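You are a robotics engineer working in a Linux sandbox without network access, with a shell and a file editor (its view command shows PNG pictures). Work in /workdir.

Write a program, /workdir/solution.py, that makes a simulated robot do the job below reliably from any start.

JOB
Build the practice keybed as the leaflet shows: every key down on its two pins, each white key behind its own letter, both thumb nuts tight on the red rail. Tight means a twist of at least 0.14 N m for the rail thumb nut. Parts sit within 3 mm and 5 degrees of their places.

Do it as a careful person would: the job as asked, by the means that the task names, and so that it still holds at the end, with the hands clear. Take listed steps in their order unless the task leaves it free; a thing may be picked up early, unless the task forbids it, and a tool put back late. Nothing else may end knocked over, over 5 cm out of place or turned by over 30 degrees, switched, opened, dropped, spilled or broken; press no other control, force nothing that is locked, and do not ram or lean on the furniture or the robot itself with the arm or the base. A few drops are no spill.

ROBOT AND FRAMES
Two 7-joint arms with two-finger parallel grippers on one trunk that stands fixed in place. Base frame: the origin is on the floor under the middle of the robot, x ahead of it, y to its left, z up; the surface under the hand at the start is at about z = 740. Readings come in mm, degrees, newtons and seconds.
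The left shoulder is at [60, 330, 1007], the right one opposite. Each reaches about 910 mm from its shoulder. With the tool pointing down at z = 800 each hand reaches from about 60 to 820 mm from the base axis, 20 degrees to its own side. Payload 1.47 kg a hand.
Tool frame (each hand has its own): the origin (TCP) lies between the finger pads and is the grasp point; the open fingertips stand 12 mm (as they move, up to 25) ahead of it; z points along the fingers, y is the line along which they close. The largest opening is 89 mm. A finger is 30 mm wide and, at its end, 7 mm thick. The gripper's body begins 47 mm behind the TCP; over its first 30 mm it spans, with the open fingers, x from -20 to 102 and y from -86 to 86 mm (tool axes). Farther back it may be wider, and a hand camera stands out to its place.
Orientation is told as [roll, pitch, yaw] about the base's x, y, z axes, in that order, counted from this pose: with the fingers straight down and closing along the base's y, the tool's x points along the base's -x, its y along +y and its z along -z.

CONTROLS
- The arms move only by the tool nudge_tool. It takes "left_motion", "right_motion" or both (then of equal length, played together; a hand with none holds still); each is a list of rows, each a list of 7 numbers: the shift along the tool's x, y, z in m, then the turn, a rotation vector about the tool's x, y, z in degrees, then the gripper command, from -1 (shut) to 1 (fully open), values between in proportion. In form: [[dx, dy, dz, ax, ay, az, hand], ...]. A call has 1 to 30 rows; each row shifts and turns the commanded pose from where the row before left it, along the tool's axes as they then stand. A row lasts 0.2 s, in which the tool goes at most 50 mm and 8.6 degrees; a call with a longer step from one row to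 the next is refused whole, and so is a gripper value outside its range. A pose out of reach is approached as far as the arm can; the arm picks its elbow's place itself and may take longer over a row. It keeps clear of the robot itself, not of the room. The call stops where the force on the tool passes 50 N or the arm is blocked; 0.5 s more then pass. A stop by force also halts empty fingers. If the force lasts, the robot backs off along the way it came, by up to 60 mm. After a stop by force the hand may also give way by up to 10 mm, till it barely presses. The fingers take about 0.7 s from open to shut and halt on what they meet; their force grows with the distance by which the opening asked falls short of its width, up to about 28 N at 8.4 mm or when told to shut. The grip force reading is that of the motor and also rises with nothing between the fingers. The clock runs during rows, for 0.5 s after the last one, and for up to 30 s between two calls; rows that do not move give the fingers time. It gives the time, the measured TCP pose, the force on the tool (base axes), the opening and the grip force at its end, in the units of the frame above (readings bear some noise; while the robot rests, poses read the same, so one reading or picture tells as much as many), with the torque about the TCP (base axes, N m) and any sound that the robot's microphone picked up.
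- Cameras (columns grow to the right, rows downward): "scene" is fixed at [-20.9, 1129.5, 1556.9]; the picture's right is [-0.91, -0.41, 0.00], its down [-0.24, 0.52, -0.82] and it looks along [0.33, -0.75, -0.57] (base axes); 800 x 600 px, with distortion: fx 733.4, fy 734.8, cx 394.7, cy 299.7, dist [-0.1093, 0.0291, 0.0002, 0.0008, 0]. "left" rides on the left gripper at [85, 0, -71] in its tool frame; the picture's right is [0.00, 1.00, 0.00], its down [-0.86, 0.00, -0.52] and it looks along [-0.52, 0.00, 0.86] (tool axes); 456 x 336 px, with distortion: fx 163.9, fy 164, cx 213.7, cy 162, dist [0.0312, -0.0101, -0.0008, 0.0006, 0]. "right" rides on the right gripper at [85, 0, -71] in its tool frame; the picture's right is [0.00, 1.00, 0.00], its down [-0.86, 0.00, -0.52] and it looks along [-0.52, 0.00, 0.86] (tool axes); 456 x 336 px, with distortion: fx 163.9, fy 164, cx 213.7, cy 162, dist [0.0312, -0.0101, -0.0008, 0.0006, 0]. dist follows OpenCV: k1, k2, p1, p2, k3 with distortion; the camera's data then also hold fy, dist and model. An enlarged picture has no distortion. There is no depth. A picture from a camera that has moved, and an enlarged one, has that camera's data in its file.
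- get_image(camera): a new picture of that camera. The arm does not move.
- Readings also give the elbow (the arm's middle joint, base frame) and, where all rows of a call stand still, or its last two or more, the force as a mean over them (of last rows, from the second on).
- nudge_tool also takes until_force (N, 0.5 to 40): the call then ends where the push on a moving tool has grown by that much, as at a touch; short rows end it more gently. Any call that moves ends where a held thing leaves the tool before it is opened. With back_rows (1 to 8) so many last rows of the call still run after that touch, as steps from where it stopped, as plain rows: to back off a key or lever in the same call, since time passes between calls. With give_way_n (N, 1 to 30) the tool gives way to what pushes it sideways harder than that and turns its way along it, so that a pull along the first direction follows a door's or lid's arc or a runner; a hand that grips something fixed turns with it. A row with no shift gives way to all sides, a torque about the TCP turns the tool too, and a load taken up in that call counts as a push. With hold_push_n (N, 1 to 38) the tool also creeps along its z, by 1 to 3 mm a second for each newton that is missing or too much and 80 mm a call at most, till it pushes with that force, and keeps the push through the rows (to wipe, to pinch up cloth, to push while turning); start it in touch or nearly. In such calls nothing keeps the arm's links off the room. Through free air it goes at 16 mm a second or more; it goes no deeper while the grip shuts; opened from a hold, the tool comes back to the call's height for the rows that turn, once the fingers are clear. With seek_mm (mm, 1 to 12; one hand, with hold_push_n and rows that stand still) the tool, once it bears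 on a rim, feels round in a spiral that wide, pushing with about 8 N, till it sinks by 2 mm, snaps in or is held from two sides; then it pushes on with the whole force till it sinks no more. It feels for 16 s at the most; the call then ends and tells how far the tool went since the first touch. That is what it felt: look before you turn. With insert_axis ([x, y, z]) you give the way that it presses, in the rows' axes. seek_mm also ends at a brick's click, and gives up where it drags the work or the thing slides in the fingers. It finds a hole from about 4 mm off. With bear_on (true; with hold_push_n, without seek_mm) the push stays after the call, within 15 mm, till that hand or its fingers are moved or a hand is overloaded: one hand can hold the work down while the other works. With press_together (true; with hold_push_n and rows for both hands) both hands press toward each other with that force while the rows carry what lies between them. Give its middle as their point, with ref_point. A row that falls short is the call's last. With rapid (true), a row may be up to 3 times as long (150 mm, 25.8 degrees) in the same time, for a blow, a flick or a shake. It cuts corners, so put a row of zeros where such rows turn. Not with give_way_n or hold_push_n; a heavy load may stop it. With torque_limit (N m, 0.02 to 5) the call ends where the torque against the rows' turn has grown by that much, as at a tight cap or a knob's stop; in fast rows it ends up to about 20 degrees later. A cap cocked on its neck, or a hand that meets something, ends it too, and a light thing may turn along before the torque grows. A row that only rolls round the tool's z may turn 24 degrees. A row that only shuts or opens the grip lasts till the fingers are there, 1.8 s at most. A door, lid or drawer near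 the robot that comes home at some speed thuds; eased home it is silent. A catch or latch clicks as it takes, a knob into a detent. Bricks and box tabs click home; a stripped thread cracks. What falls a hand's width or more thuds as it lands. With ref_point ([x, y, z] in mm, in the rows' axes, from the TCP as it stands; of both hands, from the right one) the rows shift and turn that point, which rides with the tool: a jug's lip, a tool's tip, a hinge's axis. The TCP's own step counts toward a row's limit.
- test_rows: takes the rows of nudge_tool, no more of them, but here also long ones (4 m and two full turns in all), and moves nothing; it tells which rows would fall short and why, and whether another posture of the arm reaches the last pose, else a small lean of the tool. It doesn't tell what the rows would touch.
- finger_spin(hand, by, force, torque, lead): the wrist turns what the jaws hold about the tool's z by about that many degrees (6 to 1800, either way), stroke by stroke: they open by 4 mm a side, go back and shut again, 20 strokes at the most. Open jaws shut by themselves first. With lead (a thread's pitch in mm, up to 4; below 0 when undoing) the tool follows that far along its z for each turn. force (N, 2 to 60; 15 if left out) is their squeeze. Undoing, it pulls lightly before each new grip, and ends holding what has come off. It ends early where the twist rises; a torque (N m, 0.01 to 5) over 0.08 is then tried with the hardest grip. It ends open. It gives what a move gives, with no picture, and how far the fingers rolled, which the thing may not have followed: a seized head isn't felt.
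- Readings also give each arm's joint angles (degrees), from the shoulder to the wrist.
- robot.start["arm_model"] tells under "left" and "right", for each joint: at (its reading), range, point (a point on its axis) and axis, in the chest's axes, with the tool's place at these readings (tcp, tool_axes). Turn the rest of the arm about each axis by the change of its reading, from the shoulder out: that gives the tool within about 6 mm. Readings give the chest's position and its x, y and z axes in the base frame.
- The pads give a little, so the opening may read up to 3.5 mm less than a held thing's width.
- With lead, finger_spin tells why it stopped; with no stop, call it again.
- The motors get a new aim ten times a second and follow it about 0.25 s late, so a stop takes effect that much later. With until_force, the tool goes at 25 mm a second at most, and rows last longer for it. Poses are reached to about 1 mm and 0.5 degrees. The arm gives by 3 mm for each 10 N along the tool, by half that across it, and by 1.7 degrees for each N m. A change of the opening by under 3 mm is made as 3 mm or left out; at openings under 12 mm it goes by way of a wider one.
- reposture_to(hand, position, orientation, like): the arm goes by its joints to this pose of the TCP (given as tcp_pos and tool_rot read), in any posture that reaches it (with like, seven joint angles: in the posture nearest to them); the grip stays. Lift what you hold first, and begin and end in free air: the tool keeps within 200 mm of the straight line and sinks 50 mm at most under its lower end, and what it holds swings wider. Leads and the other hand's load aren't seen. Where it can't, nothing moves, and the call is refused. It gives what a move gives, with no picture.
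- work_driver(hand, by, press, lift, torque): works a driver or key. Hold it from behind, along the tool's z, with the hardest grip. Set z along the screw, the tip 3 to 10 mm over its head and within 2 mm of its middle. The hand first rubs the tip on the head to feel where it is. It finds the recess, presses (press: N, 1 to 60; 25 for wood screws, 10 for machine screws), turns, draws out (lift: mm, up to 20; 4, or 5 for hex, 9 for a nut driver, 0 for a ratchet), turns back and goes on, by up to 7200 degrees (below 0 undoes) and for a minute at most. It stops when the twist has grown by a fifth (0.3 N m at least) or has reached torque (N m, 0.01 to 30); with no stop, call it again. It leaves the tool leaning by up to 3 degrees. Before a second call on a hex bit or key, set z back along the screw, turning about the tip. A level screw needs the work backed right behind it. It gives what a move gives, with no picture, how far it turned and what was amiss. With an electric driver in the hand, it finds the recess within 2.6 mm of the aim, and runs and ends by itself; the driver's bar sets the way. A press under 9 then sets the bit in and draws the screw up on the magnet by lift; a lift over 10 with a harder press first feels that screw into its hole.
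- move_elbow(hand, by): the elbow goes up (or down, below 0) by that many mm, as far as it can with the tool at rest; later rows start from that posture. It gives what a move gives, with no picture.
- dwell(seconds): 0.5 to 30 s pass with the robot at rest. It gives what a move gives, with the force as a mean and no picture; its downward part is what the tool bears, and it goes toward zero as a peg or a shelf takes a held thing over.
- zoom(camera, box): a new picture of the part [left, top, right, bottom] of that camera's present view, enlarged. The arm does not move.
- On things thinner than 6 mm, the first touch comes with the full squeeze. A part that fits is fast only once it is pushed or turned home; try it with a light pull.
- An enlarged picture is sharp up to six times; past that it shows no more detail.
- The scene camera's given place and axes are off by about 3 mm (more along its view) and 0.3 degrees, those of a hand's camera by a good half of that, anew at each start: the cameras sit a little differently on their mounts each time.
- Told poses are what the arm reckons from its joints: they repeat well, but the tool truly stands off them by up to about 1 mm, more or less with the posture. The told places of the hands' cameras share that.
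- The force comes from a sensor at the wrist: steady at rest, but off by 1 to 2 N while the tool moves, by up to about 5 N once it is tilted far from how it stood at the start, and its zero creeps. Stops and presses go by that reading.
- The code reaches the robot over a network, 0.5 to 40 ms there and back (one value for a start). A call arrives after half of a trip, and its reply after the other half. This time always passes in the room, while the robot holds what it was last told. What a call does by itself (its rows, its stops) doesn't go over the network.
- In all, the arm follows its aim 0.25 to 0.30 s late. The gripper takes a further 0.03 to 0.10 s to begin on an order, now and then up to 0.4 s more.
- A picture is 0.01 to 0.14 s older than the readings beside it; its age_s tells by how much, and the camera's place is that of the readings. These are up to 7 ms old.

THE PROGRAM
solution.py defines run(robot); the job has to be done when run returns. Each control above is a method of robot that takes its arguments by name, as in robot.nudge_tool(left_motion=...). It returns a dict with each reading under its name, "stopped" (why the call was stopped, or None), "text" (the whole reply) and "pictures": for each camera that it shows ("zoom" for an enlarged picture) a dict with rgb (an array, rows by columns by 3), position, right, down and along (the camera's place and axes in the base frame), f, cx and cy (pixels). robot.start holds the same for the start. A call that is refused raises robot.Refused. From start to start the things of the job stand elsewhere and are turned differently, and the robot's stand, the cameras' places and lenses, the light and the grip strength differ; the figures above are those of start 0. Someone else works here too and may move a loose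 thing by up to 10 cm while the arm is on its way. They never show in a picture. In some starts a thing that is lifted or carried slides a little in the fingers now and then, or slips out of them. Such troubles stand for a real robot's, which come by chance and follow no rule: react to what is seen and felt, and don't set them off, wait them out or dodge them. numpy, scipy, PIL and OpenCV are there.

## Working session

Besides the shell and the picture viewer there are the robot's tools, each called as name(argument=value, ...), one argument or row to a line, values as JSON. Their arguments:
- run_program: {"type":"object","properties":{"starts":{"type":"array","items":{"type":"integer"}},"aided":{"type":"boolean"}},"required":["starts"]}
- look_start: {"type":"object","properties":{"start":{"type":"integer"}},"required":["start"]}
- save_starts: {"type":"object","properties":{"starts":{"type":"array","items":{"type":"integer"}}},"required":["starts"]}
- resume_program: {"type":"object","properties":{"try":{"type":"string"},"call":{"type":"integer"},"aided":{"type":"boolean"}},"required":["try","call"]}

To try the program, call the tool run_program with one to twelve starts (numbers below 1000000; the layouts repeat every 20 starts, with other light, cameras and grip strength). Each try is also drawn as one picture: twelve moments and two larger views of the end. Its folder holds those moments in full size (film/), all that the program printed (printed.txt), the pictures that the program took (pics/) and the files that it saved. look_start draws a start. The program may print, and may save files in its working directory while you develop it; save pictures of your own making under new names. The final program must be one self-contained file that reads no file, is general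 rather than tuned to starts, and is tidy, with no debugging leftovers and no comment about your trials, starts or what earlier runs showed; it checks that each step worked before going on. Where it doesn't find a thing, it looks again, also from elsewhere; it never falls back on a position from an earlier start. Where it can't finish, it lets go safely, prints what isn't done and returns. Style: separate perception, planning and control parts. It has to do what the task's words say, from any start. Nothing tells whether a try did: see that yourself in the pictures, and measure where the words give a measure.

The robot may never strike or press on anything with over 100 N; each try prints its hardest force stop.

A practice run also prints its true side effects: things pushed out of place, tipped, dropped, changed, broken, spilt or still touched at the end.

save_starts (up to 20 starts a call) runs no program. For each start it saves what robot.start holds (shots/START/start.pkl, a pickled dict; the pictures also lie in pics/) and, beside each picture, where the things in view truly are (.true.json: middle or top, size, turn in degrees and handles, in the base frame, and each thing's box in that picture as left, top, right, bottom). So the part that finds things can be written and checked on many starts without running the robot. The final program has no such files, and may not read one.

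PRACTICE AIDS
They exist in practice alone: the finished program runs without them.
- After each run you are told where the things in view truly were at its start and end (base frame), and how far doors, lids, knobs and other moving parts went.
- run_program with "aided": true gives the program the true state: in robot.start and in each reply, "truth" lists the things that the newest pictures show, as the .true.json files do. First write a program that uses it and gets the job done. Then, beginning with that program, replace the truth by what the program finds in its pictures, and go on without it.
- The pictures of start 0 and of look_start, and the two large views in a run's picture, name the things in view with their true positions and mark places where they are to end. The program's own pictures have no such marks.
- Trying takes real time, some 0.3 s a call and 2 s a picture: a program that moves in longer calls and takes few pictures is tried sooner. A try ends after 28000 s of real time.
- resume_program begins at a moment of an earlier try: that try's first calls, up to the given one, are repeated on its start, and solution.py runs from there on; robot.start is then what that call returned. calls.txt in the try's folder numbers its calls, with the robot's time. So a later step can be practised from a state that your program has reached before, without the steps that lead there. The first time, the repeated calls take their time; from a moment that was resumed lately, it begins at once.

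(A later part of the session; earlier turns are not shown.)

```bash
cd /workdir && cat src/30_perception*
```

```text
# ======================================================================================
# Perception
# ======================================================================================

def chroma_and_light(rgb, blur):
    red, green, blue = cv2.split(np.log(cv2.GaussianBlur(rgb.astype(np.float32), (0, 0), blur) + 8))
    return np.stack([red - green, green - blue]), (red + green + blue) / 3


def colour_cast(rgb):
    """How far the mat's colour in this picture is from its true one; None without a mat."""
    chroma, light = chroma_and_light(rgb, 1.5)
    chroma, centre = chroma[:, (light > 4.0) & (light < 5.1)].T, MAT_CHROMA
    for radius in (0.11, 0.09, 0.07, 0.06):
        near = chroma[np.linalg.norm(chroma - centre, axis=1) < radius]
        if len(near) < 0.05 * light.size:
            return None
        centre = np.median(near, axis=0)
    return centre - MAT_CHROMA


class View:
    """A pinhole picture with its camera's place, and what stands between it and the room."""

    def __init__(self, rgb, valid, eye, axes, focal, centre, own_hand, cast):
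        self.rgb = rgb.astype(np.float32)
        self.valid = cv2.erode(valid.astype(np.uint8), np.ones((7, 7)), borderValue=0)
        self.eye, self.axes, self.focal, self.centre = eye, axes, focal, centre
        self.own_hand = own_hand
        self._chroma, self._light = chroma_and_light(rgb, 0.7)
        if cast is not None:
            self._chroma -= cast[:, None, None]
        self._paints = {}

    def project(self, points):
        local = (points - self.eye) @ self.axes.T
        return self.centre + self.focal * local[..., :2] / np.maximum(local[..., 2:], 1e-3)

    @staticmethod
    def sample(image, pixels):
        grid = np.clip(pixels, -9, 9999).astype(np.float32).reshape(len(pixels), -1, 2)
        values = cv2.remap(image, grid, None, cv2.INTER_LINEAR)
        return values.reshape(pixels.shape[:-1] + image.shape[2:])

    def shows(self, points):
        return self.sample(self.valid, self.project(points)) > 0

    def paint(self, index):
        """For each pixel, from 0 to 1, how well it fits that paint."""
        if index not in self._paints:
            self._paints[index] = (self._match(PAINT_NAMES[index]) * self.valid).astype(np.float32)
        return self._paints[index]

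    def _match(self, name):
        if name == "hole":
            around = cv2.morphologyEx(self._light, cv2.MORPH_CLOSE, np.ones((25, 25)))
            return (np.clip((around - self._light - 0.15) / 0.25, 0, 1)
                    * np.clip((4.9 - self._light) / 0.4, 0, 1))
        (u0, v0), (u1, v1), width, (darkest, lightest) = PAINTS[name]
        u, v, du, dv = self._chroma[0] - u0, self._chroma[1] - v0, u1 - u0, v1 - v0
        share = np.clip((u * du + v * dv) / (du * du + dv * dv), 0, 1)
        miss = ((u - share * du) ** 2 + (v - share * dv) ** 2) / width ** 2
        miss += (np.maximum(np.maximum(darkest - self._light, self._light - lightest), 0) / 0.2) ** 2
        match = 1 / (1 + miss * miss)
        if name == "brass":
            return np.maximum(match, np.clip((self._light - 5.3) / 0.12, 0, 1))
        return match


class Camera:
    """A hand's camera. Windows are [left, top, right, bottom] in tangents from its axis."""

    def __init__(self, robot, side):
        self.robot, self.side = robot, side
        self.cast, self.offset = None, np.zeros(3)
        lens = (robot.start.get("pictures") or {}).get(side)
        lens = lens or robot.get_image(camera=side)["pictures"][side]
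        self.size = np.array(lens["rgb"].shape[1::-1], float)
        self.focal, self.middle = lens["f"], np.array([lens["cx"], lens["cy"]])
        self.distortion = [*lens.get("dist", (0, 0))[1::-1], 1]

    def _tiles(self, low, high, zoom):
        tile, half = self.size / self.focal / zoom, self.size / zoom / 2
        counts = np.maximum(1, np.ceil(((high - low) / tile - 0.1) / 0.92)).astype(int)
        rows = [np.linspace(a + 0.48 * t, b - 0.48 * t, n) if n > 1 else [(a + b) / 2]
                for a, b, t, n in zip(low, high, tile, counts)]
        for aim in np.array(list(product(*rows))):
            pixel = self.middle + self.focal * aim * np.polyval(self.distortion, aim @ aim)
            pixel = np.clip(pixel, half, self.size - half)
            box = [int(round(edge)) for edge in (*(pixel - half), *(pixel + half))]
            yield self.robot.zoom(camera=self.side, box=box)["pictures"]["zoom"]

    def view(self, window, zoom, own_hand):
        """Joins enlarged pictures into one view of the window."""
        low = np.maximum(window[:2], -self.middle / self.focal)
        high = np.minimum(window[2:], (self.size - self.middle) / self.focal)
        focal = self.focal * zoom
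        canvas = tuple(((high - low) * focal).astype(int))
        total, weight, places = 0.0, 0.0, []
        for picture in self._tiles(low, high, zoom):
            scale, centre = focal / picture["f"], np.array([picture["cx"], picture["cy"]])
            warp = np.c_[np.eye(2) * scale, -low * focal - scale * centre]
            ramps = [np.minimum(np.minimum(np.arange(n), np.arange(n)[::-1]), 12)
                     for n in picture["rgb"].shape[:2]]
            feather = cv2.warpAffine(np.outer(*ramps).astype(np.float32), warp, canvas)
            total += feather[..., None] * cv2.warpAffine(
                picture["rgb"].astype(np.float32), warp, canvas,
                flags=cv2.INTER_CUBIC, borderMode=cv2.BORDER_REPLICATE)
            weight += feather
            places.append([picture[key] for key in ("position", "right", "down", "along")])
        eye, *axes = np.mean(places, axis=0)
        rgb = np.clip(total / np.maximum(weight, 1e-6)[..., None], 0, 255)
        if self.cast is None:
            self.cast = colour_cast(rgb)
        return View(rgb, weight > 0, eye + self.offset @ axes, np.array(axes), focal, -low * focal,
                    own_hand, self.cast)

    def calibrate(self, hand):
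        """Finds how the camera sits on its mount from the open fingers; False if they don't show."""
        view = self.view((-0.65, -0.1, 0.65, 0.7), 2.1, Solid())
        fingers = fit([view], open_fingers_shape(), hand, (3, 3, 3, 0.1, 0.1, 0.1))
        if fingers.quality > 0.42:
            self.offset += view.axes @ (hand - fingers.place)[:3, 3]
        return fingers.quality > 0.42


class Outline:
    """The marks of a shape that a view shows at a pose, and the evidence for borders near them."""

    STEP = 0.5

    def __init__(self, view, shape, place, cover, reach, limit=700):
        self.view = view
        marks = shape.placed(place).marks
        point, _, normal, across = marks.transpose(1, 0, 2)
        frontal = (normal * unit(view.eye - point)).sum(axis=1)
        chosen = np.flatnonzero((frontal > 0.12) & view.shows(point))
        self.shown = len(chosen) / max((frontal > 0.12).sum(), 1)
        if len(chosen) > 3 * limit:
            chosen = chosen[np.linspace(0, len(chosen) - 1, 3 * limit).astype(int)]
        point, along, normal, across = marks[chosen].transpose(1, 0, 2)
        pixel = view.project(point)
        tangent = unit(view.project(point + 0.1 * along) - pixel)
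        inward = np.c_[tangent[:, 1], -tangent[:, 0]]
        breadth = ((view.project(point + across) - pixel) * inward).sum(axis=1)
        solid = view.own_hand + cover + shape.solid.placed(place)
        seen = (breadth > 2.5) & ~solid.hides(view.eye, point + 0.1 * normal)
        seen &= ~solid.hides(view.eye, point + 0.1 * normal + 1.5 * unit(across))
        self.count = seen.sum()
        if not self.count:
            return
        self.paints, self.frontal = shape.paints[chosen][seen], frontal[chosen][seen]
        self.offsets = np.arange(-reach, reach + 0.1, self.STEP)
        self._read(pixel[seen], inward[seen], tangent[seen], breadth[seen])
        self._linearise(shape.marks[chosen][seen, 0], place, pixel[seen], inward[seen])

    def _read(self, pixel, inward, tangent, breadth):
        view = self.view
        line = pixel[:, None] + self.offsets[:, None] * inward[:, None]

        def colours(offset):
            return sum(view.sample(view.rgb, line + offset * inward[:, None] + aside * tangent[:, None])
                       for aside in (-1, 0, 1)) / 3

        inner, outer = colours(0.75), colours(-0.75)
        self.slope = np.linalg.norm(inner - outer, axis=2)
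        contrast = self.slope / (np.linalg.norm(inner + outer, axis=2) / 2 + 30)
        step = (np.clip(breadth / 2, 1.5, 3)[:, None] * inward)[:, None]
        self.inside, outside = np.zeros((2, *contrast.shape))
        for paint in np.unique(self.paints):
            rows = self.paints == paint
            self.inside[rows] = view.sample(view.paint(paint), (line + step)[rows])
            outside[rows] = view.sample(view.paint(paint), (line - step)[rows])
        peak = self.slope >= maximum_filter1d(self.slope, 5, axis=1)
        peak[:, [0, -1]] = False
        peak &= view.sample(view.valid, line) > 0
        self.evidence = (peak * contrast ** 2 / (contrast ** 2 + 0.07 ** 2)
                         * (0.1 + 0.9 * self.inside) * (1 - 0.5 * outside))

    def _linearise(self, local, place, pixel, inward):
        """How far each mark moves across its border for each part of a twist."""
        moves = [self.view.project(carry(place @ twist_pose(axis * 0.01), local)) - pixel
                 for axis in np.eye(6)]
        self.jacobian = np.stack([(move * inward).sum(axis=1) for move in moves], axis=1) / 0.01

    def borders(self):
        """The offset of the likeliest border at each mark, and its evidence."""
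        rows = np.arange(self.count)
        nearness = 1 / (1 + (self.offsets / self.offsets[-1]) ** 2)
        best = np.clip((self.evidence * nearness).argmax(axis=1), 1, len(self.offsets) - 2)
        before, peak, after = (self.slope[rows, best + k] for k in (-1, 0, 1))
        fraction = np.clip((before - after) / (2 * (before - 2 * peak + after) - 1e-6), -0.5, 0.5)
        return self.offsets[best] + self.STEP * fraction, self.evidence[rows, best]


@dataclass
class Fit:
    place: np.ndarray
    quality: float = 0.0   # from 0 to 1: how well paints and borders agree with the pictures
    shown: float = 0.0     # the share of its marks that lie within a picture


def outlines(views, shape, place, cover, reach):
    found = (Outline(view, shape, place, cover, reach) for view in views)
    return [outline for outline in found if outline.count >= 8]


def rough_twist(found, spread):
    """Draws twists from a narrowing cloud, for the one that lays most marks on borders."""
    jacobian = np.vstack([outline.jacobian for outline in found])
    paints = np.concatenate([outline.paints for outline in found])
    evidence = np.vstack([outline.evidence for outline in found])
    evidence /= np.sqrt(np.bincount(paints)[paints])[:, None]
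    evidence /= (1 / np.sqrt(np.bincount(paints)[paints])).sum()
    stride = len(paints) // 300 + 1
    jacobian, evidence = jacobian[::stride], evidence[::stride] * stride
    rows, middle = np.arange(len(evidence)), evidence.shape[1] // 2
    draws = np.random.default_rng(0).standard_normal((500, 6))
    draws[0] = 0
    mean, root = np.zeros(6), np.diag(spread)
    for blur in (5, 4, 3, 2.5, 2, 1.5, 1):
        span = int(blur / Outline.STEP) * 2
        table = np.max([np.roll(evidence, k, axis=1) * (1 - abs(k) / (span + 1))
                        for k in range(-span, span + 1)], axis=0)
        table[:, [0, -1]] = 0
        twists = mean + draws @ root.T
        cells = np.rint(twists @ jacobian.T / Outline.STEP).astype(int) + middle
        scores = table[rows, np.clip(cells, 0, 2 * middle)].sum(axis=1)
        elite = twists[np.argsort(0.004 * ((twists / spread) ** 2).sum(axis=1) - scores)[:30]]
        mean = elite[0]
        root = np.linalg.cholesky(1.3 * np.cov(elite.T) + np.diag((0.03 * spread) ** 2))
    return mean


def fine_twist(found, drift, spread):
    """Robust least squares of the borders' offsets, held near the expected pose by the spread."""
    jacobian = np.vstack([outline.jacobian for outline in found])
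    offset, evidence = np.hstack([outline.borders() for outline in found])
    twist, prior = np.zeros(6), 1 / spread ** 2
    for scale in (2.0, 1.2, 0.8, 0.6, 0.5):
        weight = evidence / (1 + ((offset - jacobian @ twist) / scale) ** 2) ** 2
        twist = np.linalg.solve(jacobian.T * weight @ jacobian + np.diag(prior),
                                jacobian.T @ (weight * offset) - prior * drift)
    return twist


def judge(found):
    """The agreement of paints and borders, in which every paint of the shape has a say."""
    paints = np.concatenate([outline.paints for outline in found])
    support = []
    for outline in found:
        near = np.abs(outline.offsets) <= 1.1
        support.append(0.7 * np.minimum(1, 1.6 * outline.evidence[:, near].max(axis=1))
                       + 0.3 * outline.inside[:, near].mean(axis=1))
    weights = np.concatenate([outline.frontal for outline in found]) ** 2
    totals = np.bincount(paints, weights)
    means = np.bincount(paints, weights * np.concatenate(support)) / (totals + 1e-9)
    return np.exp(np.average(np.log(means + 0.01), weights=np.minimum(totals, 25)))


def fit(views, shape, expected, spread, cover=Solid()):
    """Finds a shape near its expected pose; the spread is along and about the shape's own axes."""
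    spread = np.array(spread, float)
    found = outlines(views, shape, expected, cover, 1)
    if not found:
        return Fit(expected)
    blur = max(np.percentile(np.linalg.norm(o.jacobian * spread, axis=1), 80) for o in found)
    found = outlines(views, shape, expected, cover, int(np.clip(2.5 * blur, 6, 45)))
    place = expected @ twist_pose(rough_twist(found, spread))
    for reach in (5, 3, 2):
        found = outlines(views, shape, place, cover, reach)
        if not found:
            return Fit(expected)
        place = place @ twist_pose(fine_twist(found, twist_between(expected, place), spread))
    found = outlines(views, shape, place, cover, 2)
    if not found:
        return Fit(expected)
    return Fit(place, judge(found), max(outline.shown for outline in found))


class Scanner:
    """Slides the upward faces of a shape over a view, at every turn, to propose where it lies."""

    CELL, RANGE, MARGIN = 2.5, 380.0, 64

    def __init__(self, view, level):
        self.view, self.level, self._layers = view, level, {}
        cells = np.arange(-self.RANGE, self.RANGE + 1, self.CELL)
        ahead = view.eye + view.axes[2] * 0.4 * (view.eye[2] - level)
        grid = np.stack(np.meshgrid(ahead[0] + cells, ahead[1] + cells, level, indexing="ij"), -1)[:, :, 0]
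        x, y, height, width = np.array(cv2.boundingRect(view.shows(grid).astype(np.uint8)))[[1, 0, 3, 2]]
        self.grid = grid[x:x + height, y:y + width]

    def _layer(self, paint, z, inside):
        key = paint, z, inside
        if key not in self._layers:
            layer = self.view.sample(self.view.paint(paint), self.view.project(self.grid + (0, 0, z)))
            if inside:
                layer = (layer + cv2.dilate(layer, np.ones((3, 3)))) / 2
            padding = (self.MARGIN + 1, self.MARGIN + 1), (0, self.MARGIN)
            self._layers[key] = np.pad(layer, padding).ravel()
        return self._layers[key]

    def _probes(self, shape):
        """Points that should show a face's paint, and points beside the face that should not."""
        upward = shape.marks[:, 2, 2] > 0.95
        paints = np.unique(shape.paints[upward])
        for paint in paints:
            marks = shape.marks[upward & (shape.paints == paint)]
            marks = marks[np.linspace(0, len(marks), min(len(marks) // 6 + 3, 16),
                                      endpoint=False).astype(int)]
            for point, _, _, across in marks:
                depth = np.linalg.norm(across)
                for offset, sign in ((min(depth / 2, 5), 1.0), (-5, -0.6)):
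                    weight = 1000 * sign / len(marks) / len(paints)
                    layer = self._layer(paint, round(point[2]), sign > 0)
                    yield (point + across / depth * offset)[:2], (layer * weight).astype(np.int16)

    def proposals(self, shape, period, count):
        """The best few poses, each with its score."""
        if not self.grid.size:
            return []
        points, layers = zip(*self._probes(shape))
        rows, columns = self.grid.shape[:2]
        stride = columns + self.MARGIN
        best, turn = np.zeros((2, rows * stride), np.int16)
        for yaw in range(0, int(period), 3):
            total = np.zeros_like(best)
            cells = np.rint(np.array(points) @ pose(yaw=yaw)[:2, :2].T / self.CELL).astype(int)
            for start, layer in zip((cells[:, 0] + self.MARGIN + 1) * stride + cells[:, 1], layers):
                total += layer[start:start + total.size]
            turn[total > best] = yaw
            np.maximum(best, total, out=best)
        best, turn = (values.reshape(rows, stride)[:, :columns].copy() for values in (best, turn))
        places, least = [], max(350, 0.6 * best.max())
        while len(places) < count and best.max() > least:
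            i, j = np.unravel_index(best.argmax(), best.shape)
            places.append((best[i, j], pose(*self.grid[i, j], yaw=turn[i, j])))
            cv2.circle(best, (int(j), int(i)), 7, 0, -1)
        return places


FLAT, ASKEW = (3, 3, 2, 0.7, 0.7, 2), (5, 5, 7, 5, 7, 4)
LIKELY, PLAIN, CERTAIN = 0.52, 0.6, 0.68


@dataclass(eq=False)
class Item:
    """A loose part as it was last seen."""
    kind: Kind
    place: np.ndarray
    trust: float

    @property
    def solid(self):
        return self.kind.shape.solid.placed(self.place)

    @property
    def roll(self):
        """The quarter turn about its length that it lies at."""
        return 90 * round(np.degrees(np.arctan2(self.place[2, 1], self.place[2, 2])) / 90) % 360

    def overlaps(self, solid):
        core = Solid(self.solid.poses, 0.4 * self.solid.halves)
        return solid.gap(core.points(step=10)) < -1


def examine(view, kind, place, cover, flat_first=True):
    """Fits a loose part near a pose: as lying flat, or else askew on something."""
    rest = kind.resting(Item(kind, place, 0).roll)
    shape, start = kind.shape.placed(rest), place @ inverse(rest)
    best = fit([view], shape, start, FLAT, cover) if flat_first else Fit(start)
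    if 0.25 < best.quality < 0.85 or not flat_first:
        askew = fit([view], shape, start, ASKEW, cover)
        askew = fit([view], shape, askew.place, np.array(ASKEW) / 2, cover)
        if askew.quality > best.quality + 0.04:
            best = askew
    trust = best.quality * min(1.0, 0.4 + 0.7 * best.shown)
    return Item(kind, best.place @ rest, trust)


def distinct(items):
    """The items without those that overlap a more trusted one."""
    kept = []
    for item in sorted(items, key=lambda item: -item.trust):
        if not any(item.overlaps(other.solid) or other.overlaps(item.solid) for other in kept):
            kept.append(item)
    return kept


def detect(view, kinds, levels, cover, rolls=(0,)):
    """The parts of these kinds that lie in the view, at one of these heights and rolls."""
    proposals, items = [], []
    for level in levels:
        scanner = Scanner(view, level)
        for kind, roll in product(kinds, rolls):
            if roll < kind.period:
                rest = kind.resting(roll)
                found = scanner.proposals(kind.shape.placed(rest), kind.period, kind.count + 1)
                proposals += [Item(kind, place @ rest, score) for score, place in found]
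    for proposal in sorted(proposals, key=lambda proposal: -proposal.trust):
        if not proposal.overlaps(sum((item.solid for item in items if item.trust > 0.8), cover)):
            items.append(examine(view, proposal.kind, proposal.place, cover))
    return distinct(item for item in items if item.trust > LIKELY and not item.overlaps(cover))


def detect_frame(view, shape, level):
    """The likeliest fit of the frame, with what is built on it, anywhere in the view."""
    proposals = Scanner(view, level).proposals(shape, 360, 3)
    fits = [fit([view], shape, place, (4, 4, 5, 0.3, 0.3, 2)) for _, place in proposals]
    return max(fits, key=lambda found: found.quality * found.shown, default=Fit(pose()))




def find_held(view, kind, expected):
    """Fits a part that is between the fingers, where it can only slide and pitch."""
    best = fit([view], kind.shape, expected, (2, 0.7, 1.2, 0.4, 1.5, 0.4))
    if best.quality < 0.8:
        slid = fit([view], kind.shape, expected, (7, 0.7, 5, 0.4, 8, 0.4))
        slid = fit([view], kind.shape, slid.place, (2, 0.7, 1.2, 0.4, 1.5, 0.4))
        if slid.quality > best.quality + 0.03:
            best = slid
    return best


def displacement(kind, first, second):
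    """How far apart any point of a part is between two poses."""
    return min(np.linalg.norm(carry(place, kind.points) - carry(second, kind.points), axis=1).max()
               for place in kind.alike(first))


class Scene:
    """What has been seen on the bench."""

    TABLE, MAT = 740.0, 12.0

    def __init__(self):
        self.frame, self.leaflet = None, Solid()
        self.built = []   # the steps that are done
        self.loose = []   # the parts that are still to be fitted
        self.spots = []   # where parts lay flat on the mat at first

    @property
    def level(self):
        return self.TABLE + self.MAT if self.frame is None else self.frame[2, 3]

    @property
    def assembly(self):
        return sum((step.kind.shape.placed(step.seat) for step in self.built), FRAME)

    @property
    def fixed(self):
        """The solid of the frame with all that is built on it."""
        return Solid() if self.frame is None else self.assembly.solid.placed(self.frame)

    def standing(self, without=None):
        return sum((item.solid for item in self.loose if item is not without), self.fixed)

    def items(self, kind):
        return [item for item in self.loose if item.kind is kind]

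    def wanted(self, kind):
        return kind.count - sum(step.kind is kind for step in self.built)

    def missing(self):
        return [kind for kind in KINDS if len(self.items(kind)) < self.wanted(kind)]

    def find_frame(self, view, cover=Solid()):
        """Updates the frame's pose; False if the view doesn't show it well."""
        found = Fit(pose())
        if self.frame is not None:
            found = fit([view], self.assembly, levelled(self.frame), (2, 2, 2, 0.2, 0.2, 0.7), cover)
        if found.quality < CERTAIN:
            found = detect_frame(view, self.assembly, self.level)
        if found.quality < CERTAIN or found.shown < 0.2:
            return False
        self.frame = found.place
        return True

    def find_leaflet(self, views):
        """Fits the leaflet, which stands close behind the frame."""
        behind = levelled(self.frame) @ pose(x=131)
        found = fit(views, LEAFLET, behind, (20, 25, 1, 0.3, 1.5, 4))
        found = fit(views, LEAFLET, found.place, (4, 6, 1, 0.3, 1.5, 1))
        self.leaflet = LEAFLET.solid.placed(found.place if found.quality > LIKELY else behind)

    def find_parts(self, view, kinds, anyhow=False):
        """Adds the parts that stand upright in the view or, anyhow, lie on any side or height."""
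        levels = self.level + np.array([0, -self.MAT, FELT_TOP, 2 * FELT_TOP] if anyhow else [0])
        found = detect(view, kinds, levels, self.fixed, (0, 90, 180, 270) if anyhow else (0,))
        ranked = distinct(self.loose + found)
        self.loose = [item for kind in KINDS for item in
                      [item for item in ranked if item.kind is kind][:self.wanted(kind)]]

    def note_spots(self):
        self.spots = [Item(item.kind, item.place, item.trust) for item in self.loose
                      if tilt(item.place) < 1 and abs(item.place[2, 3] - self.level) < 3]

    def refresh(self, view, item):
        """Updates a loose part from a close view, or forgets it if it isn't there."""
        seen = examine(view, item.kind, item.place, self.standing(without=item))
        item.place, item.trust = seen.place, seen.trust
        if seen.trust < PLAIN:
            self.loose.remove(item)
        return seen.trust >= PLAIN

    def find_seated(self, view, step):
        """The part of this step as it sits on the frame."""
        others = sum((done.kind.shape.solid.placed(done.seat)
                      for done in self.built if done is not step), FRAME.solid).placed(self.frame)
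        seat = self.frame @ step.seat
        best = fit([view], step.kind.shape, seat, (1, 1, 2, 0.7, 1, 0.7), others)
        if best.quality < 0.8:
            raised = fit([view], step.kind.shape, seat @ pose(z=6), ASKEW, others)
            raised = fit([view], step.kind.shape, raised.place, np.array(ASKEW) / 2, others)
            if raised.quality > best.quality + 0.04:
                best = raised
        return Item(step.kind, best.place, best.quality)
```

```bash
cd /workdir && cat src/40_planning* src/50_control*
```

```text
# ======================================================================================
# Planning
# ======================================================================================

SIDES = {"left": 1, "right": -1}
SHOULDER_X, SHOULDER_Y, REACH = 60.0, 330.0, 705.0
LOOK_GAP, HOVER_GAP, TRAVEL_GAP, LEAFLET_GAP = 34.0, 5.0, 9.0, 10.0


def wrap(degrees):
    return (degrees + 180) % 360 - 180


def from_shoulder(side, place):
    """The distance and the bearing of a pose from that arm's shoulder."""
    x, y = place[0, 3] - SHOULDER_X, place[1, 3] - SIDES[side] * SHOULDER_Y
    return np.hypot(x, y), np.degrees(np.arctan2(y, x))


def wound_yaw(side, place, winding=120.0):
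    """The hand's yaw counted through full turns; a wrist winds outward from -45 to 315 degrees."""
    middle = from_shoulder(side, place)[1] + SIDES[side] * winding
    return middle + wrap(heading(place) - middle)


def strain(side, place):
    """A cost for poses near the end of the arm's reach or of the wrist's turn."""
    reach, bearing = from_shoulder(side, place)
    winding = SIDES[side] * (wound_yaw(side, place) - bearing)
    if reach > REACH or winding < -50:
        return np.inf
    return max(0, reach - 620) / 15 + max(0, -25 - winding) / 3


def effort(side, first, second):
    """About the seconds that a hand needs from one pose to another."""
    return distance(first, second) / 230 + abs(wound_yaw(side, second) - wound_yaw(side, first)) / 40


def parking(side):
    return pose(300, 450 * SIDES[side], 1080, yaw=25 * SIDES[side])


def stations(scene):
    """Hand poses from which the bench can be searched: first the three that cover the mat."""
    x, y = (460, 130) if scene.frame is None else scene.frame[:2, 3]
    offsets = [(-60, 0, 240), (-50, 280, 330), (-50, -280, 330), (-110, 300, 230), (-110, -300, 230),
               (40, 400, 300), (40, -400, 300), (-60, 560, 330), (-60, -560, 330), (-160, 0, 330)]
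    return [pose(x + dx, y + dy, scene.level + dz) for dx, dy, dz in offsets]


def aimed(side, station):
    """The station, drawn within the arm's easy reach and turned within its wrist's range."""
    reach, bearing = from_shoulder(side, station)
    shoulder = np.array([SHOULDER_X, SIDES[side] * SHOULDER_Y])
    x, y = shoulder + (station[:2, 3] - shoulder) * np.clip(reach, 260, 620) / reach
    return pose(x, y, station[2, 3], yaw=SIDES[side] * max(0, SIDES[side] * bearing - 28))


def legs(start, end, turn):
    """Waypoints from start to end that turn about the vertical by that much, a quarter at a time."""
    count = int(abs(turn) // 90) + 1
    path = []
    for share in np.arange(1, count) / count:
        path.append(pose(yaw=share * turn) @ start)
        path[-1][:3, 3] = (1 - share) * start[:3, 3] + share * end[:3, 3]
    return path + [end]


def subdivide(start, end, stride, turn):
    """Poses from start to end, both included, at most that far apart."""
    twist = twist_between(start, end)
    count = int(max(np.linalg.norm(twist[:3]) / stride, np.linalg.norm(twist[3:]) / turn)) + 1
    return [start @ twist_pose(twist * i / count) for i in range(count + 1)]


@dataclass(eq=False)
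class Load:
    """A part in a hand."""
    kind: Kind
    place: np.ndarray    # the part's pose in the hand's axes
    width: float

    @property
    def solid(self):
        return self.kind.shape.solid.placed(self.place)


@dataclass(eq=False)
class Pick:
    """Which hand takes which part, how, and the seat in the frame's axes if it goes straight there."""
    side: str
    item: Item
    hold: Hold
    seat: np.ndarray = None
    opening: float = 0.0

    @property
    def grip(self):
        return self.item.place @ self.hold.place

    @property
    def load(self):
        return Load(self.item.kind, inverse(self.hold.place), self.hold.width)


class Planner:
    """Chooses hands, grips and ways that keep clear of what the scene holds."""

    def __init__(self, scene):
        self.scene = scene

    def raised(self, place, body):
        """The pose, lifted until the body is above everything on the mat."""
        standing = self.scene.standing()
        top = standing.points()[:, 2].max() if len(standing.poses) else self.scene.level + STUD_TOP
        lowest = carry(place, body.points())[:, 2].min()
        return shifted(place, z=max(0, top + TRAVEL_GAP - lowest))

    def route(self, side, start, goal, body, yaw=None):
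        """Waypoints up, across and down that pass the leaflet, or None."""
        turn = wound_yaw(side, goal) - (wound_yaw(side, start) if yaw is None else yaw)
        up, over = self.raised(start, body), self.raised(goal, body)
        front = np.inf if self.scene.frame is None else self.scene.frame[0, 3] - 40
        up_front, over_front = (shifted(p, x=min(0, front - p[0, 3])) for p in (up, over))
        up_high, over_high = (at_height(p, max(p[2, 3], self.scene.level + 345)) for p in (up, over))
        points = body.points(step=25)
        for before, after in (([up], [over]), ([up, up_front], [over]), ([up], [over_front, over]),
                              ([up, up_front], [over_front, over]), ([up_high], [over_high, over])):
            path = before + legs(before[-1], after[0], turn) + after[1:]
            gaps = [self.scene.leaflet.gap(carry(place, points))
                    for a, b in pairwise(path) for place in subdivide(a, b, 25, 12)]
            if min(gaps) >= min(LEAFLET_GAP, gaps[0] - 1):
                return path + [goal]
        return None

    def clearance(self, place, opening, without=None):
        """The room round the hand at this pose."""
        hand, standing = hand_solid(opening).placed(place), self.scene.standing(without)
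        return min(hand.gap(standing.points(step=7)), self.scene.leaflet.gap(hand.points(step=25)) - 5)

    def set_opening(self, pick):
        """Opens the fingers as widely as there is room for; False if there is none."""
        for play in (18, 12, 7):
            pick.opening = pick.hold.width + play
            if self.clearance(pick.grip, pick.opening, pick.item) > 0.5:
                return True
        return False

    def hover(self, step, seat):
        """The part's pose just above its pins."""
        return self.scene.frame @ pose(z=step.lead + HOVER_GAP) @ seat

    def direct_picks(self, step, places):
        """The picks that lead straight to the step's seat, the best first."""
        kind, ranked = step.kind, []
        upright = [item for item in self.scene.items(kind) if item.roll == 0]
        for side, item, turn, seat in product(SIDES, upright, kind.alike(pose()), kind.alike(step.seat)):
            hold = kind.hold()
            pick = Pick(side, item, Hold(turn @ hold.place, hold.width), seat @ inverse(turn))
            target = self.scene.frame @ seat @ hold.place
            if abs(heading(seat)) < 100:
                cost = (effort(side, places[side], pick.grip) + 2 * effort(side, pick.grip, target)
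                        + strain(side, pick.grip) + strain(side, target) + abs(heading(seat)) / 15
                        + 20 * max(0, 0.8 - item.trust))
                ranked.append((cost, pick))
        return best_first(ranked)

    def relay_picks(self, kind):
        """The picks by which a part can be laid down elsewhere or turned up, the best first."""
        ranked = []
        for side, item, yaw in product(SIDES, self.scene.items(kind), (0, 180)):
            spread = (0, 25, -25, 45, -45) if item.roll == 0 else (0,)
            for offset in (offset for offset in spread if abs(offset) < kind.length / 2 - 10):
                x = kind.grip_x + offset if item.roll == 0 else GIVER_X
                pick = Pick(side, item, kind.hold(item.roll, x, yaw))
                if item.roll == 0 or handover(side, pick.load):
                    ranked.append((effort(side, parking(side), pick.grip) + strain(side, pick.grip)
                                   + abs(offset) / 10 + yaw / 60 + 20 * (1 - item.trust), pick))
        return best_first(ranked)

    def set_downs(self, side, load, step):
        """Poses on free spots of the mat for a held part, the best for its step first."""
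        kind, ranked = load.kind, []
        rest = kind.resting(Item(kind, load.place, 0).roll)
        standing = self.scene.standing()
        for spot, turn in product(self.scene.spots, kind.alike(pose())):
            place = at_height(levelled(spot.place), self.scene.level) @ turn @ rest
            if spot.kind.length < kind.length - 5 or standing.gap(carry(place, kind.points)) < 15:
                continue
            lying = levelled(spot.place)
            onward = min(strain(other, grip) + strain(other, self.scene.frame @ step.seat)
                         + effort(other, grip, self.scene.frame @ step.seat)
                         for other in SIDES for grip in kind.alike(lying))
            hand = place @ inverse(load.place)
            ranked.append((strain(side, hand) + effort(side, parking(side), hand) / 2
                           + min(onward, 60), place))
        return best_first(ranked)


def best_first(ranked):
    return [choice for cost, choice in sorted(ranked, key=lambda pair: pair[0]) if cost < np.inf]


GIVER_X, TAKER_X = 36.0, -12.0


def handover(side, load):
    """The other hand's grip that turns a held part a quarter toward upright, or None."""
    kind = load.kind
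    roll = Item(kind, inverse(pose(yaw=heading(load.place))) @ load.place, 0).roll
    for turned in (roll + 90, roll - 90):
        hold = kind.hold(turned % 360, TAKER_X, heading(load.place))
        leans = (load.place @ hold.place)[1, 2]
        if leans * SIDES[side] < -0.5 and (roll == 180 or turned % kind.period == 0):
            return hold
    return None


# ======================================================================================
# Control
# ======================================================================================

class Mishap(Exception):
    """Something did not go as planned; the step may be tried again."""


class Hand:
    """One arm with its gripper and its camera. Paths are lists of poses in the base frame."""

    TO_TOOL = np.array([-0.001, 0.001, -0.001, -1, 1, -1])
    POSTURE = [70, -35, -40, 122, -22, 84, -139]

    def __init__(self, robot, side):
        self.robot, self.side, self.camera = robot, side, Camera(robot, side)
        self.asked, self.load = FULL_OPENING, None
        self._note(robot.start)

    def _note(self, reply):
        self.place = pose(*reply[f"{self.side}_tcp_pos"], *reply[f"{self.side}_tool_rot"][::-1])
        self.opening = reply[f"{self.side}_gripper_width"]
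        self.joints = reply[f"{self.side}_joint angles"]

    @property
    def yaw(self):
        return wound_yaw(self.side, self.place, self.joints[6] + 160)

    @property
    def body(self):
        """The solid of the hand and its load, in the hand's axes."""
        return hand_solid(self.opening) + (self.load.solid if self.load else Solid())

    def view(self, window, zoom):
        return self.camera.view(window, zoom, hand_solid(self.opening).placed(self.place))

    def _rows(self, path, stride, turn, pause):
        twists = []
        for start, end in pairwise([self.place, *path]):
            if distance(start, end) > 0.02 or angle(start, end) > 0.02:
                twists += [twist_between(a, b) for a, b in pairwise(subdivide(start, end, stride, turn))]
                twists += [np.zeros(6)] * pause
        grip = 2 * self.asked / FULL_OPENING - 1
        return [[*map(float, twist * self.TO_TOOL), grip] for twist in twists + [np.zeros(6)]]

    def can_follow(self, path):
        rows = self._rows(path, 1000, 100, pause=0)[:30]
        return "fall short" not in self.robot.test_rows(**{f"{self.side}_motion": rows})["text"]

    def _play(self, rows, **options):
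        """Plays the rows; gives why they were stopped, or None."""
        stopped = None
        while rows and not stopped:
            reply = self.robot.nudge_tool(**{f"{self.side}_motion": rows[:30]}, **options)
            self._note(reply)
            rows, stopped = rows[30:], reply["stopped"]
            if self.load and self.opening < self.load.width - 5:
                self.load = None
                raise Mishap("the part slipped out of the fingers")
        return stopped

    def move(self, *path, stride=46.0):
        stopped = self._play(self._rows(path, stride, 8.0, pause=1))
        if stopped or distance(self.place, path[-1]) > 5:
            raise Mishap(f"the {self.side} hand did not get there: {stopped or 'it fell short'}")

    def probe(self, goal, force=5.0, stride=2.5):
        """Goes gently toward the goal until it touches; gives the distance that is left."""
        touched = self._play(self._rows([goal], stride, 1.0, pause=0), until_force=force)
        return distance(self.place, goal) if touched else 0.0

    def back_off(self, by, stride=7.0):
        self.move(self.place @ pose(z=by), stride=stride)

    def set_fingers(self, opening):
        self.asked = float(np.clip(opening, 0, FULL_OPENING))
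        self._play(self._rows([], 1, 1, pause=0))

    def grasp(self, load):
        self.set_fingers(0)
        if abs(self.opening - load.width) > 4:
            self.set_fingers(max(self.opening, load.width) + 8)
            raise Mishap(f"the fingers did not close on the {load.kind.name}")
        self.load = load

    def release(self, play=5.0):
        width, self.load = self.load.width, None
        self.set_fingers(width + play)

    def take_working_posture(self):
        """Brings an arm that starts with its elbow the other way round into the usual posture."""
        if self.joints[0] < 0 or self.joints[6] > 0:
            home = parking(self.side)
            self._note(self.robot.reposture_to(
                hand=self.side, position=home[:3, 3].tolist(),
                orientation=[0, 0, float(heading(home))], like=self.POSTURE))

    def spin(self, **options):
        """Turns what the fingers hold; they end open."""
        self.load = None
        reply = self.robot.finger_spin(hand=self.side, **options)
        self._note(reply)
        self.asked = self.opening
        return reply
```

```bash
cd /workdir && cat src/60_job* && cat dev/mk.sh dev/debug.py dev/lib.py
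```

```text
# ======================================================================================
# The job
# ======================================================================================

WIDE_VIEW = (-0.8, -1.0, 0.8, 0.3), 1.8
PICK_VIEW = (-0.75, -0.75, 0.75, 0.36), 1.85
SEAT_VIEW = (-0.7, -0.95, 0.7, 0.55), 2.0


class Builder:
    """Carries out the leaflet's steps in their order, and checks each."""

    ATTEMPTS = 8

    def __init__(self, robot):
        self.robot = robot
        self.hands = {side: Hand(robot, side) for side in SIDES}
        self.scene = Scene()
        self.planner = Planner(self.scene)

    # ---- Getting about ----

    def other(self, hand):
        return next(other for other in self.hands.values() if other is not hand)

    def route(self, hand, goal):
        return self.planner.route(hand.side, hand.place, goal, hand.body, hand.yaw)

    def park(self, hand):
        if distance(hand.place, parking(hand.side)) > 20:
            self.follow(hand, self.route(hand, parking(hand.side)))

    def follow(self, hand, path):
        if path is None:
            raise Mishap("there is no way past the leaflet")
        hand.move(*path)

    def travel(self, hand, goal):
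        self.park(self.other(hand))
        self.follow(hand, self.route(hand, goal))

    def nearest_hand(self, place):
        return self.hands[min(SIDES, key=lambda side: from_shoulder(side, place)[0])]

    # ---- Looking ----

    def look_from(self, station):
        hand = self.nearest_hand(station)
        self.travel(hand, aimed(hand.side, station))
        return hand.view(*WIDE_VIEW)

    def prepare(self):
        for hand in self.hands.values():
            hand.take_working_posture()
            hand.set_fingers(FULL_OPENING)
            for _ in range(3):
                if hand.camera.calibrate(hand.place):
                    break
                hand.move(shifted(hand.place, x=-25, z=15))

    def search_frame(self):
        for station in stations(self.scene):
            if self.scene.find_frame(self.look_from(at_height(station, self.scene.level + 330))):
                return
        raise Mishap("the frame is not to be seen")

    def survey(self):
        self.search_frame()
        views = []
        for station in stations(self.scene)[:3]:
            views.append(self.look_from(station))
            if len(views) == 1:
                self.scene.find_frame(views[0])
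            self.scene.find_parts(views[-1], KINDS)
        self.scene.find_leaflet(views)
        self.scene.note_spots()

    def look_round(self, place):
        """Looks from above for missing parts near a place."""
        view = self.look_from(pose(place[0, 3] - 30, place[1, 3], self.scene.level + 230))
        self.note_parts(view, self.scene.missing())

    def note_parts(self, view, kinds):
        self.scene.find_parts(view, kinds)
        doubtful = [kind for kind in kinds if kind in self.scene.missing()
                    or any(item.trust < 0.75 for item in self.scene.items(kind))]
        self.scene.find_parts(view, doubtful, anyhow=True)

    def search(self, kind):
        for station in stations(self.scene):
            self.note_parts(self.look_from(station), [kind])
            if any(item.trust > PLAIN for item in self.scene.items(kind)):
                return
        if not self.scene.items(kind):
            raise Mishap(f"the {kind.name} is not to be seen")

    # ---- Taking and laying down ----

    def feasible(self, pick, step):
        """Whether there is room for the pick and the arm reaches all of its way."""
        if not self.planner.set_opening(pick):
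            return False
        hand, body = self.hands[pick.side], hand_solid(pick.opening)
        path, onward = self.route(hand, pick.grip), []
        if pick.seat is not None:
            target = self.scene.frame @ pick.seat @ pick.hold.place
            onward = self.planner.route(pick.side, pick.grip, target, body + pick.load.solid)
        if path is None or onward is None:
            return False
        self.park(self.other(hand))
        return hand.can_follow(path + [pick.grip @ pose(yaw=turn) for turn in (-3, 3)] + onward)

    def choose_pick(self, step):
        places = {side: hand.place for side, hand in self.hands.items()}
        picks = self.planner.direct_picks(step, places)[:8]
        for pick in chain(picks, self.planner.relay_picks(step.kind)[:12]):
            if self.feasible(pick, step):
                return pick
        self.scene.loose = [item for item in self.scene.loose if item.kind is not step.kind]
        raise Mishap(f"no hand gets at the {step.kind.name}")

    def take(self, pick):
        hand, item = self.hands[pick.side], pick.item
        hand.asked = pick.opening
        self.travel(hand, shifted(pick.grip, z=LOOK_GAP + item.kind.depth))
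        expected = item.place
        if not self.scene.refresh(hand.view(*PICK_VIEW), item):
            self.look_round(expected)
            raise Mishap(f"the {item.kind.name} is no longer where it was")
        if displacement(item.kind, expected, item.place) > 20:
            raise Mishap(f"the {item.kind.name} has shifted")
        self.scene.loose.remove(item)
        self.close_in(hand, pick)
        hand.back_off(20)

    def close_in(self, hand, pick):
        hand.move(pick.grip @ pose(z=pick.item.kind.depth + 12))
        if hand.probe(pick.grip, stride=4) > 2.5:
            raise Mishap(f"the fingers met something at the {pick.item.kind.name}")
        hand.grasp(pick.load)

    def set_down(self, hand, step):
        """Lays the held part on a free spot of the mat."""
        load = hand.load
        self.park(self.other(hand))
        for place in self.planner.set_downs(hand.side, load, step)[:8]:
            goal = place @ inverse(load.place)
            path = self.route(hand, shifted(goal, z=30))
            if path and hand.can_follow(path + [goal]):
                hand.move(*path)
                if hand.probe(shifted(goal, z=-4)) < 9:
                    self.scene.loose.append(Item(load.kind, hand.place @ load.place, 1.0))
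                    hand.release(play=12)
                    hand.back_off(20)
                    return
        raise Mishap(f"there is no free spot for the {load.kind.name}")

    def hand_over(self, giver):
        """Passes a part that lay on its side to the other hand, which holds it a quarter turned."""
        taker, load = self.other(giver), giver.load
        hold = handover(giver.side, load)
        self.travel(giver, pose(370, 0, self.scene.level + 150, roll=-45 * SIDES[giver.side]))
        pick = Pick(taker.side, Item(load.kind, giver.place @ load.place, 1.0), hold)
        taker.asked = hold.width + 24
        ready = pick.grip @ pose(z=LOOK_GAP + load.kind.depth)
        taker.move(ready @ pose(z=70), ready)
        cover = hand_solid(giver.opening).placed(giver.place)
        seen = fit([taker.view(*PICK_VIEW)], load.kind.shape, pick.item.place, (3, 3, 3, 1, 2, 2), cover)
        if seen.quality > LIKELY:
            pick.item.place = seen.place
        self.close_in(taker, pick)
        giver.release(play=20)
        giver.back_off(70, stride=15)
        return taker

    # ---- Fitting ----

    def line_up(self, hand, step, seat):
        """Brings the held part just above its pins, by views that show both."""
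        load = hand.load
        for _ in range(6):
            view = hand.view(*SEAT_VIEW)
            held = find_held(view, load.kind, hand.place @ load.place)
            if held.quality < LIKELY:
                raise Mishap(f"the {load.kind.name} does not sit well in the fingers")
            load.place = inverse(hand.place) @ held.place
            if not self.scene.find_frame(view, load.solid.placed(hand.place)):
                self.search_frame()
                raise Mishap("the frame is no longer where it was")
            hover = self.planner.hover(step, seat)
            if displacement(load.kind, held.place, hover) > 20:
                hand.move(at_height(hover @ inverse(load.place), hand.place[2, 3]))
            hand.move(hover @ inverse(load.place))
            if displacement(load.kind, held.place, hover) < 1.2:
                return

    def lower(self, hand, step, seat):
        """Lowers the held part over its pins, and lets go of it there."""
        goal = self.planner.hover(step, seat) @ inverse(hand.load.place)
        self.travel(hand, self.planner.raised(goal, hand.body))
        for _ in range(4):
            self.line_up(hand, step, seat)
            hover = hand.place
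            left = hand.probe(shifted(hover, z=-(HOVER_GAP + step.lead - step.drop + 1)))
            if left < 4:
                return
            hand.move(hover, stride=7)
        raise Mishap(f"the {step.name} does not go over its pins")

    def check_seated(self, hand, step):
        """Looks whether the part is on its seat; if not, it counts as loose again."""
        hand.back_off(15)
        hand.back_off(LOOK_GAP, stride=46)
        view = hand.view(*SEAT_VIEW)
        self.scene.find_frame(view, step.kind.shape.solid.placed(self.scene.frame @ step.seat))
        seen = self.scene.find_seated(view, step)
        if seen.trust > LIKELY and displacement(step.kind, seen.place, self.scene.frame @ step.seat) < 2.5:
            return
        if seen.trust > LIKELY:
            self.scene.loose.append(seen)
        raise Mishap(f"the {step.name} is not down on its seat")

    def fit_part(self, hand, step, seat):
        self.lower(hand, step, seat)
        hand.release()
        self.check_seated(hand, step)

    def screw_on(self, hand, step, seat):
        raise Mishap("not yet")

    def advance(self, step):
        """Takes a part of the step's kind, and fits it or lays it where it can be fitted from."""
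        if not self.scene.items(step.kind):
            self.search(step.kind)
        pick = self.choose_pick(step)
        hand = self.hands[pick.side]
        self.take(pick)
        if pick.seat is None:
            self.set_down(self.hand_over(hand) if pick.item.roll else hand, step)
        else:
            (self.screw_on if step.kind is NUT else self.fit_part)(hand, step, pick.seat)
            self.scene.built.append(step)

    def recover(self, step):
        """Empties the hands after a mishap."""
        for hand in self.hands.values():
            if hand.load:
                self.set_down(hand, step)

    def build(self):
        self.prepare()
        self.survey()
        for step in STEPS:
            attempts = 0
            while step not in self.scene.built:
                attempts += 1
                if attempts > self.ATTEMPTS:
                    raise Mishap(f"the {step.name} could not be fitted")
                try:
                    self.recover(step)
                    self.advance(step)
                except Mishap as mishap:
                    print(f"{step.name}: {mishap}")

    def finish(self):
        for hand in self.hands.values():
            self.park(hand)


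def run(robot):
    builder = Builder(robot)
    try:
        builder.build()
    except (Mishap, robot.Refused) as trouble:
        print(f"Stopped: {trouble}")
    builder.finish()
    undone = [step.name for step in STEPS if step not in builder.scene.built]
    print("Not done: " + ", ".join(undone) if undone else "The keybed is built.")
#!/bin/bash
# mk.sh [DONE [STOP [extra]]] : development build;  mk.sh final : the plain program
cd /workdir
if [ "$1" = final ]; then cat src/[1-6]*.py > solution.py; else
( cat src/[1-6]*.py; echo "DONE, STOP = ${1:-0}, ${2:-99}"; cat dev/debug.py; [ -n "$3" ] && cat "$3" ) > solution.py; fi
python3 -c "import sys; sys.dont_write_bytecode=True; import solution"


# ---------------- development only ----------------
import time as _time, pickle as _pickle, os as _os, traceback as _tb
np.set_printoptions(suppress=True, linewidth=170, precision=2)
_LOG = open('log.txt', 'w'); _S = {'t': 0, 'n': 0, 'truth': None}
def _log(*a): print('%6.1f' % _S['t'], *a, file=_LOG, flush=True)
def _p(m): return '(%.1f %.1f %.1f | %.1f %.1f %.1f)' % (*m[:3, 3], *Rotation.from_matrix(m[:3, :3]).as_euler('xyz', degrees=True))
def _wrap(owner, name, after=None, before=None):
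    old = owner[name] if isinstance(owner, dict) else getattr(owner, name)
    def new(*a, **k):
        if before: before(*a, **k)
        r = old(*a, **k)
        if after: after(r, *a, **k)
        return r
    owner.__setitem__(name, new) if isinstance(owner, dict) else setattr(owner, name, new)
class _Spy:
    def __init__(s, r): s._r = r; s.start = r.start; s.Refused = r.Refused; s.calls = 0
    def __getattr__(s, n):
        f = getattr(s._r, n)
        def g(**k):
            t = _time.time(); r = f(**k); s.calls += 1; c = _S.setdefault('T', {}).setdefault(n, [0, 0]); c[0] += 1; c[1] += round(_time.time() - t, 2)
            if 'time' in r: _S['t'] = r['time']
            if r.get('truth'): _S['truth'] = r['truth']
            extra = [l for l in r['text'].split('\n') if not l.startswith(('left_', 'right_', 'time', 'chest', 'truth', 'left joints', 'right joints'))]
            if n != 'zoom' and extra and extra != ['every row is in reach'] and 'changed by as much' not in extra[0]: _log('  #%d' % s.calls, n, str(extra)[:420])
            _S['calls'] = s.calls; _S['last'] = r
            return r
        return g
def _saveview(v, cam, *a):
    _S['n'] += 1; v.n = _S['n']; _os.makedirs('v', exist_ok=True)
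    cv2.imwrite('v/%03d.png' % v.n, np.dstack([v.rgb[..., ::-1], v.valid * 255]).round().astype(np.uint8))
    _pickle.dump(dict(eye=v.eye, axes=v.axes, focal=v.focal, centre=v.centre, own=(v.own_hand.poses, v.own_hand.halves), cast=cam.cast), open('v/%03d.pkl' % v.n, 'wb'))
_wrap(Camera, 'view', _saveview)
_wrap(Camera, 'calibrate', lambda r, c, h: _log('calib', c.side, r, c.offset))
_wrap(Scene, 'find_frame', lambda r, s, v, *a: _log(' v%d frame' % v.n, r, _p(s.frame) if r else '', 'q%.2f s%.2f' % _S['fit']))
_wrap(Scene, 'find_leaflet', lambda r, s, v: _log('leaflet', _p(inverse(s.frame) @ s.leaflet.poses[0]), 'q%.2f s%.2f' % _S['fit']))
def _fp(r, s, v, kinds, anyhow=False):
    if kinds: _log(' v%d parts' % v.n, anyhow, '; '.join('%s %.2f %s' % (i.kind.name, i.trust, _p(i.place)) for i in s.loose if i.kind in kinds and (len(kinds) < 5 or i.trust < .8)), 'missing', [k.name for k in s.missing()])
_wrap(Scene, 'find_parts', _fp)
_wrap(Scene, 'refresh', lambda r, s, v, i: _log(' v%d item' % v.n, r, '%.2f' % i.trust, _p(i.place), 'from', _S['was']), lambda s, v, i: _S.update(was=_p(i.place)))
_wrap(Scene, 'find_seated', lambda r, s, v, st: _log(' v%d seated' % v.n, '%.2f' % r.trust, _p(inverse(s.frame @ st.seat) @ r.place), 'd%.1f' % displacement(st.kind, r.place, s.frame @ st.seat)))
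_wrap(globals(), 'fit', lambda r, *a, **k: _S.update(fit=(r.quality, r.shown)))
_wrap(globals(), 'find_held', lambda r, v, k, e: _log(' v%d held' % v.n, '%.2f' % r.quality, _p(r.place), 'diff', _p(inverse(e) @ r.place)))
_wrap(Hand, 'probe', lambda r, h, g, *a, **k: _log(' probe left %.1f' % r, _p(h.place), _S['last'][h.side + '_contact_force'], '#%d' % _S['calls']))
_wrap(Hand, 'grasp', lambda r, h, l: _log(' grasp %.1f of %.1f' % (h.opening, l.width), _S['last'][h.side + '_contact_force'], '#%d' % _S['calls']))
_wrap(Builder, 'advance', None, lambda b, st: _log('== %s  (call %d, real %.0f)' % (st.name, _S['calls'], _time.time() - _S['t0'])))
_wrap(Builder, 'choose_pick', lambda r, b, st: _log(' pick', r.side, 'direct' if r.seat is not None else 'RELAY', _p(r.grip), 'open %.0f' % r.opening))
_wrap(Mishap, '__init__', lambda r, m, *a: _log('MISHAP', *a, '#%d' % _S.get('calls', 0)))
_run = run
def run(robot):
    _S['t0'] = _time.time(); spy = _Spy(robot)
    if DONE:
        _wrap(Builder, 'prepare', lambda r, b: b.scene.built.extend(STEPS[:DONE]))
    if STOP < len(STEPS): del STEPS[STOP:]
    _run(spy)
    _log('end, real %.0f' % (_time.time() - _S['t0']), {k: (n, round(t)) for k, (n, t) in _S['T'].items()})
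import pickle,glob,sys,time,os
for f in sorted(glob.glob('/workdir/src/[1-6]*.py')): exec(compile(open(f).read(),f,'exec'))
from PIL import Image
np.set_printoptions(suppress=True,linewidth=170,precision=2)
FLIP=np.diag([-1.,1,-1])
def old_view(m):
    p,R,w=m['tool']; H=np.eye(4); H[:3,:3]=R@FLIP; H[:3,3]=p
    return View(m['rgb'],m['valid'],m['position'],np.array([m['right'],m['down'],m['along']]),m['f'],np.array([m['cx'],m['cy']]),hand_solid(w).placed(H),colour_cast(m['rgb']))
def draw(view,items,s=2,cover=Solid(),label=''):
    im=cv2.resize(view.rgb.astype(np.uint8),None,fx=s,fy=s,interpolation=cv2.INTER_CUBIC)
    for it in items:
        shape,place,txt=it[:3]; cov=it[3] if len(it)>3 else cover
        m=shape.placed(place).marks; P=m[:,0]
        ok=((m[:,2]*unit(view.eye-P)).sum(1)>.12)&view.shows(P)
        ok[ok]=~(view.own_hand+cov+shape.solid.placed(place)).hides(view.eye,P[ok]+.1*m[ok,2]) if ok.any() else False
        for u,v in view.project(P[ok]): cv2.circle(im,(int((u+.5)*s),int((v+.5)*s)),1 if s>1.6 else 0,(0,255,0),-1)
        u,v=np.clip(view.project(place[:3,3]),0,1e4); cv2.putText(im,txt,(int(u*s)+8,int(v*s)),0,.45,(255,0,255),1,cv2.LINE_AA)
    cv2.putText(im,label,(4,14),0,.5,(255,255,0),1,cv2.LINE_AA)
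    return im
def sheet(ims,cols,out):
    h=max(i.shape[0] for i in ims); w=max(i.shape[1] for i in ims)
    ims=[np.pad(i,((0,h-i.shape[0]),(0,w-i.shape[1]),(0,0))) for i in ims]
    while len(ims)%cols: ims.append(ims[0]*0)
    Image.fromarray(np.vstack([np.hstack(ims[i:i+cols]) for i in range(0,len(ims),cols)])).save(out)
def load_view(run,n):
    im=cv2.imread('/workdir/runs/%s/v/%03d.png'%(run,n),cv2.IMREAD_UNCHANGED); m=pickle.load(open('/workdir/runs/%s/v/%03d.pkl'%(run,n),'rb'))
    v=View(im[...,2::-1],im[...,3]>0,m['eye'],m['axes'],m['focal'],m['centre'],Solid(*m['own']),m['cast']); v.valid=(im[...,3]>0).astype(np.uint8); return v
def P(s):
    a=[float(x) for x in s.strip('()').replace('|','').split()]; return pose(*a[:3],a[5],a[4],a[3])
def S(m): return '(%.1f %.1f %.1f | %.1f %.1f %.1f)' % (*m[:3, 3], *Rotation.from_matrix(m[:3, :3]).as_euler('xyz', degrees=True))
def crop(view,im,pts,s,pad=20):
    u=view.project(pts); a=np.maximum(0,(u.min(0)-pad)*s).astype(int); b=((u.max(0)+pad)*s).astype(int); return im[a[1]:b[1],a[0]:b[0]]
```

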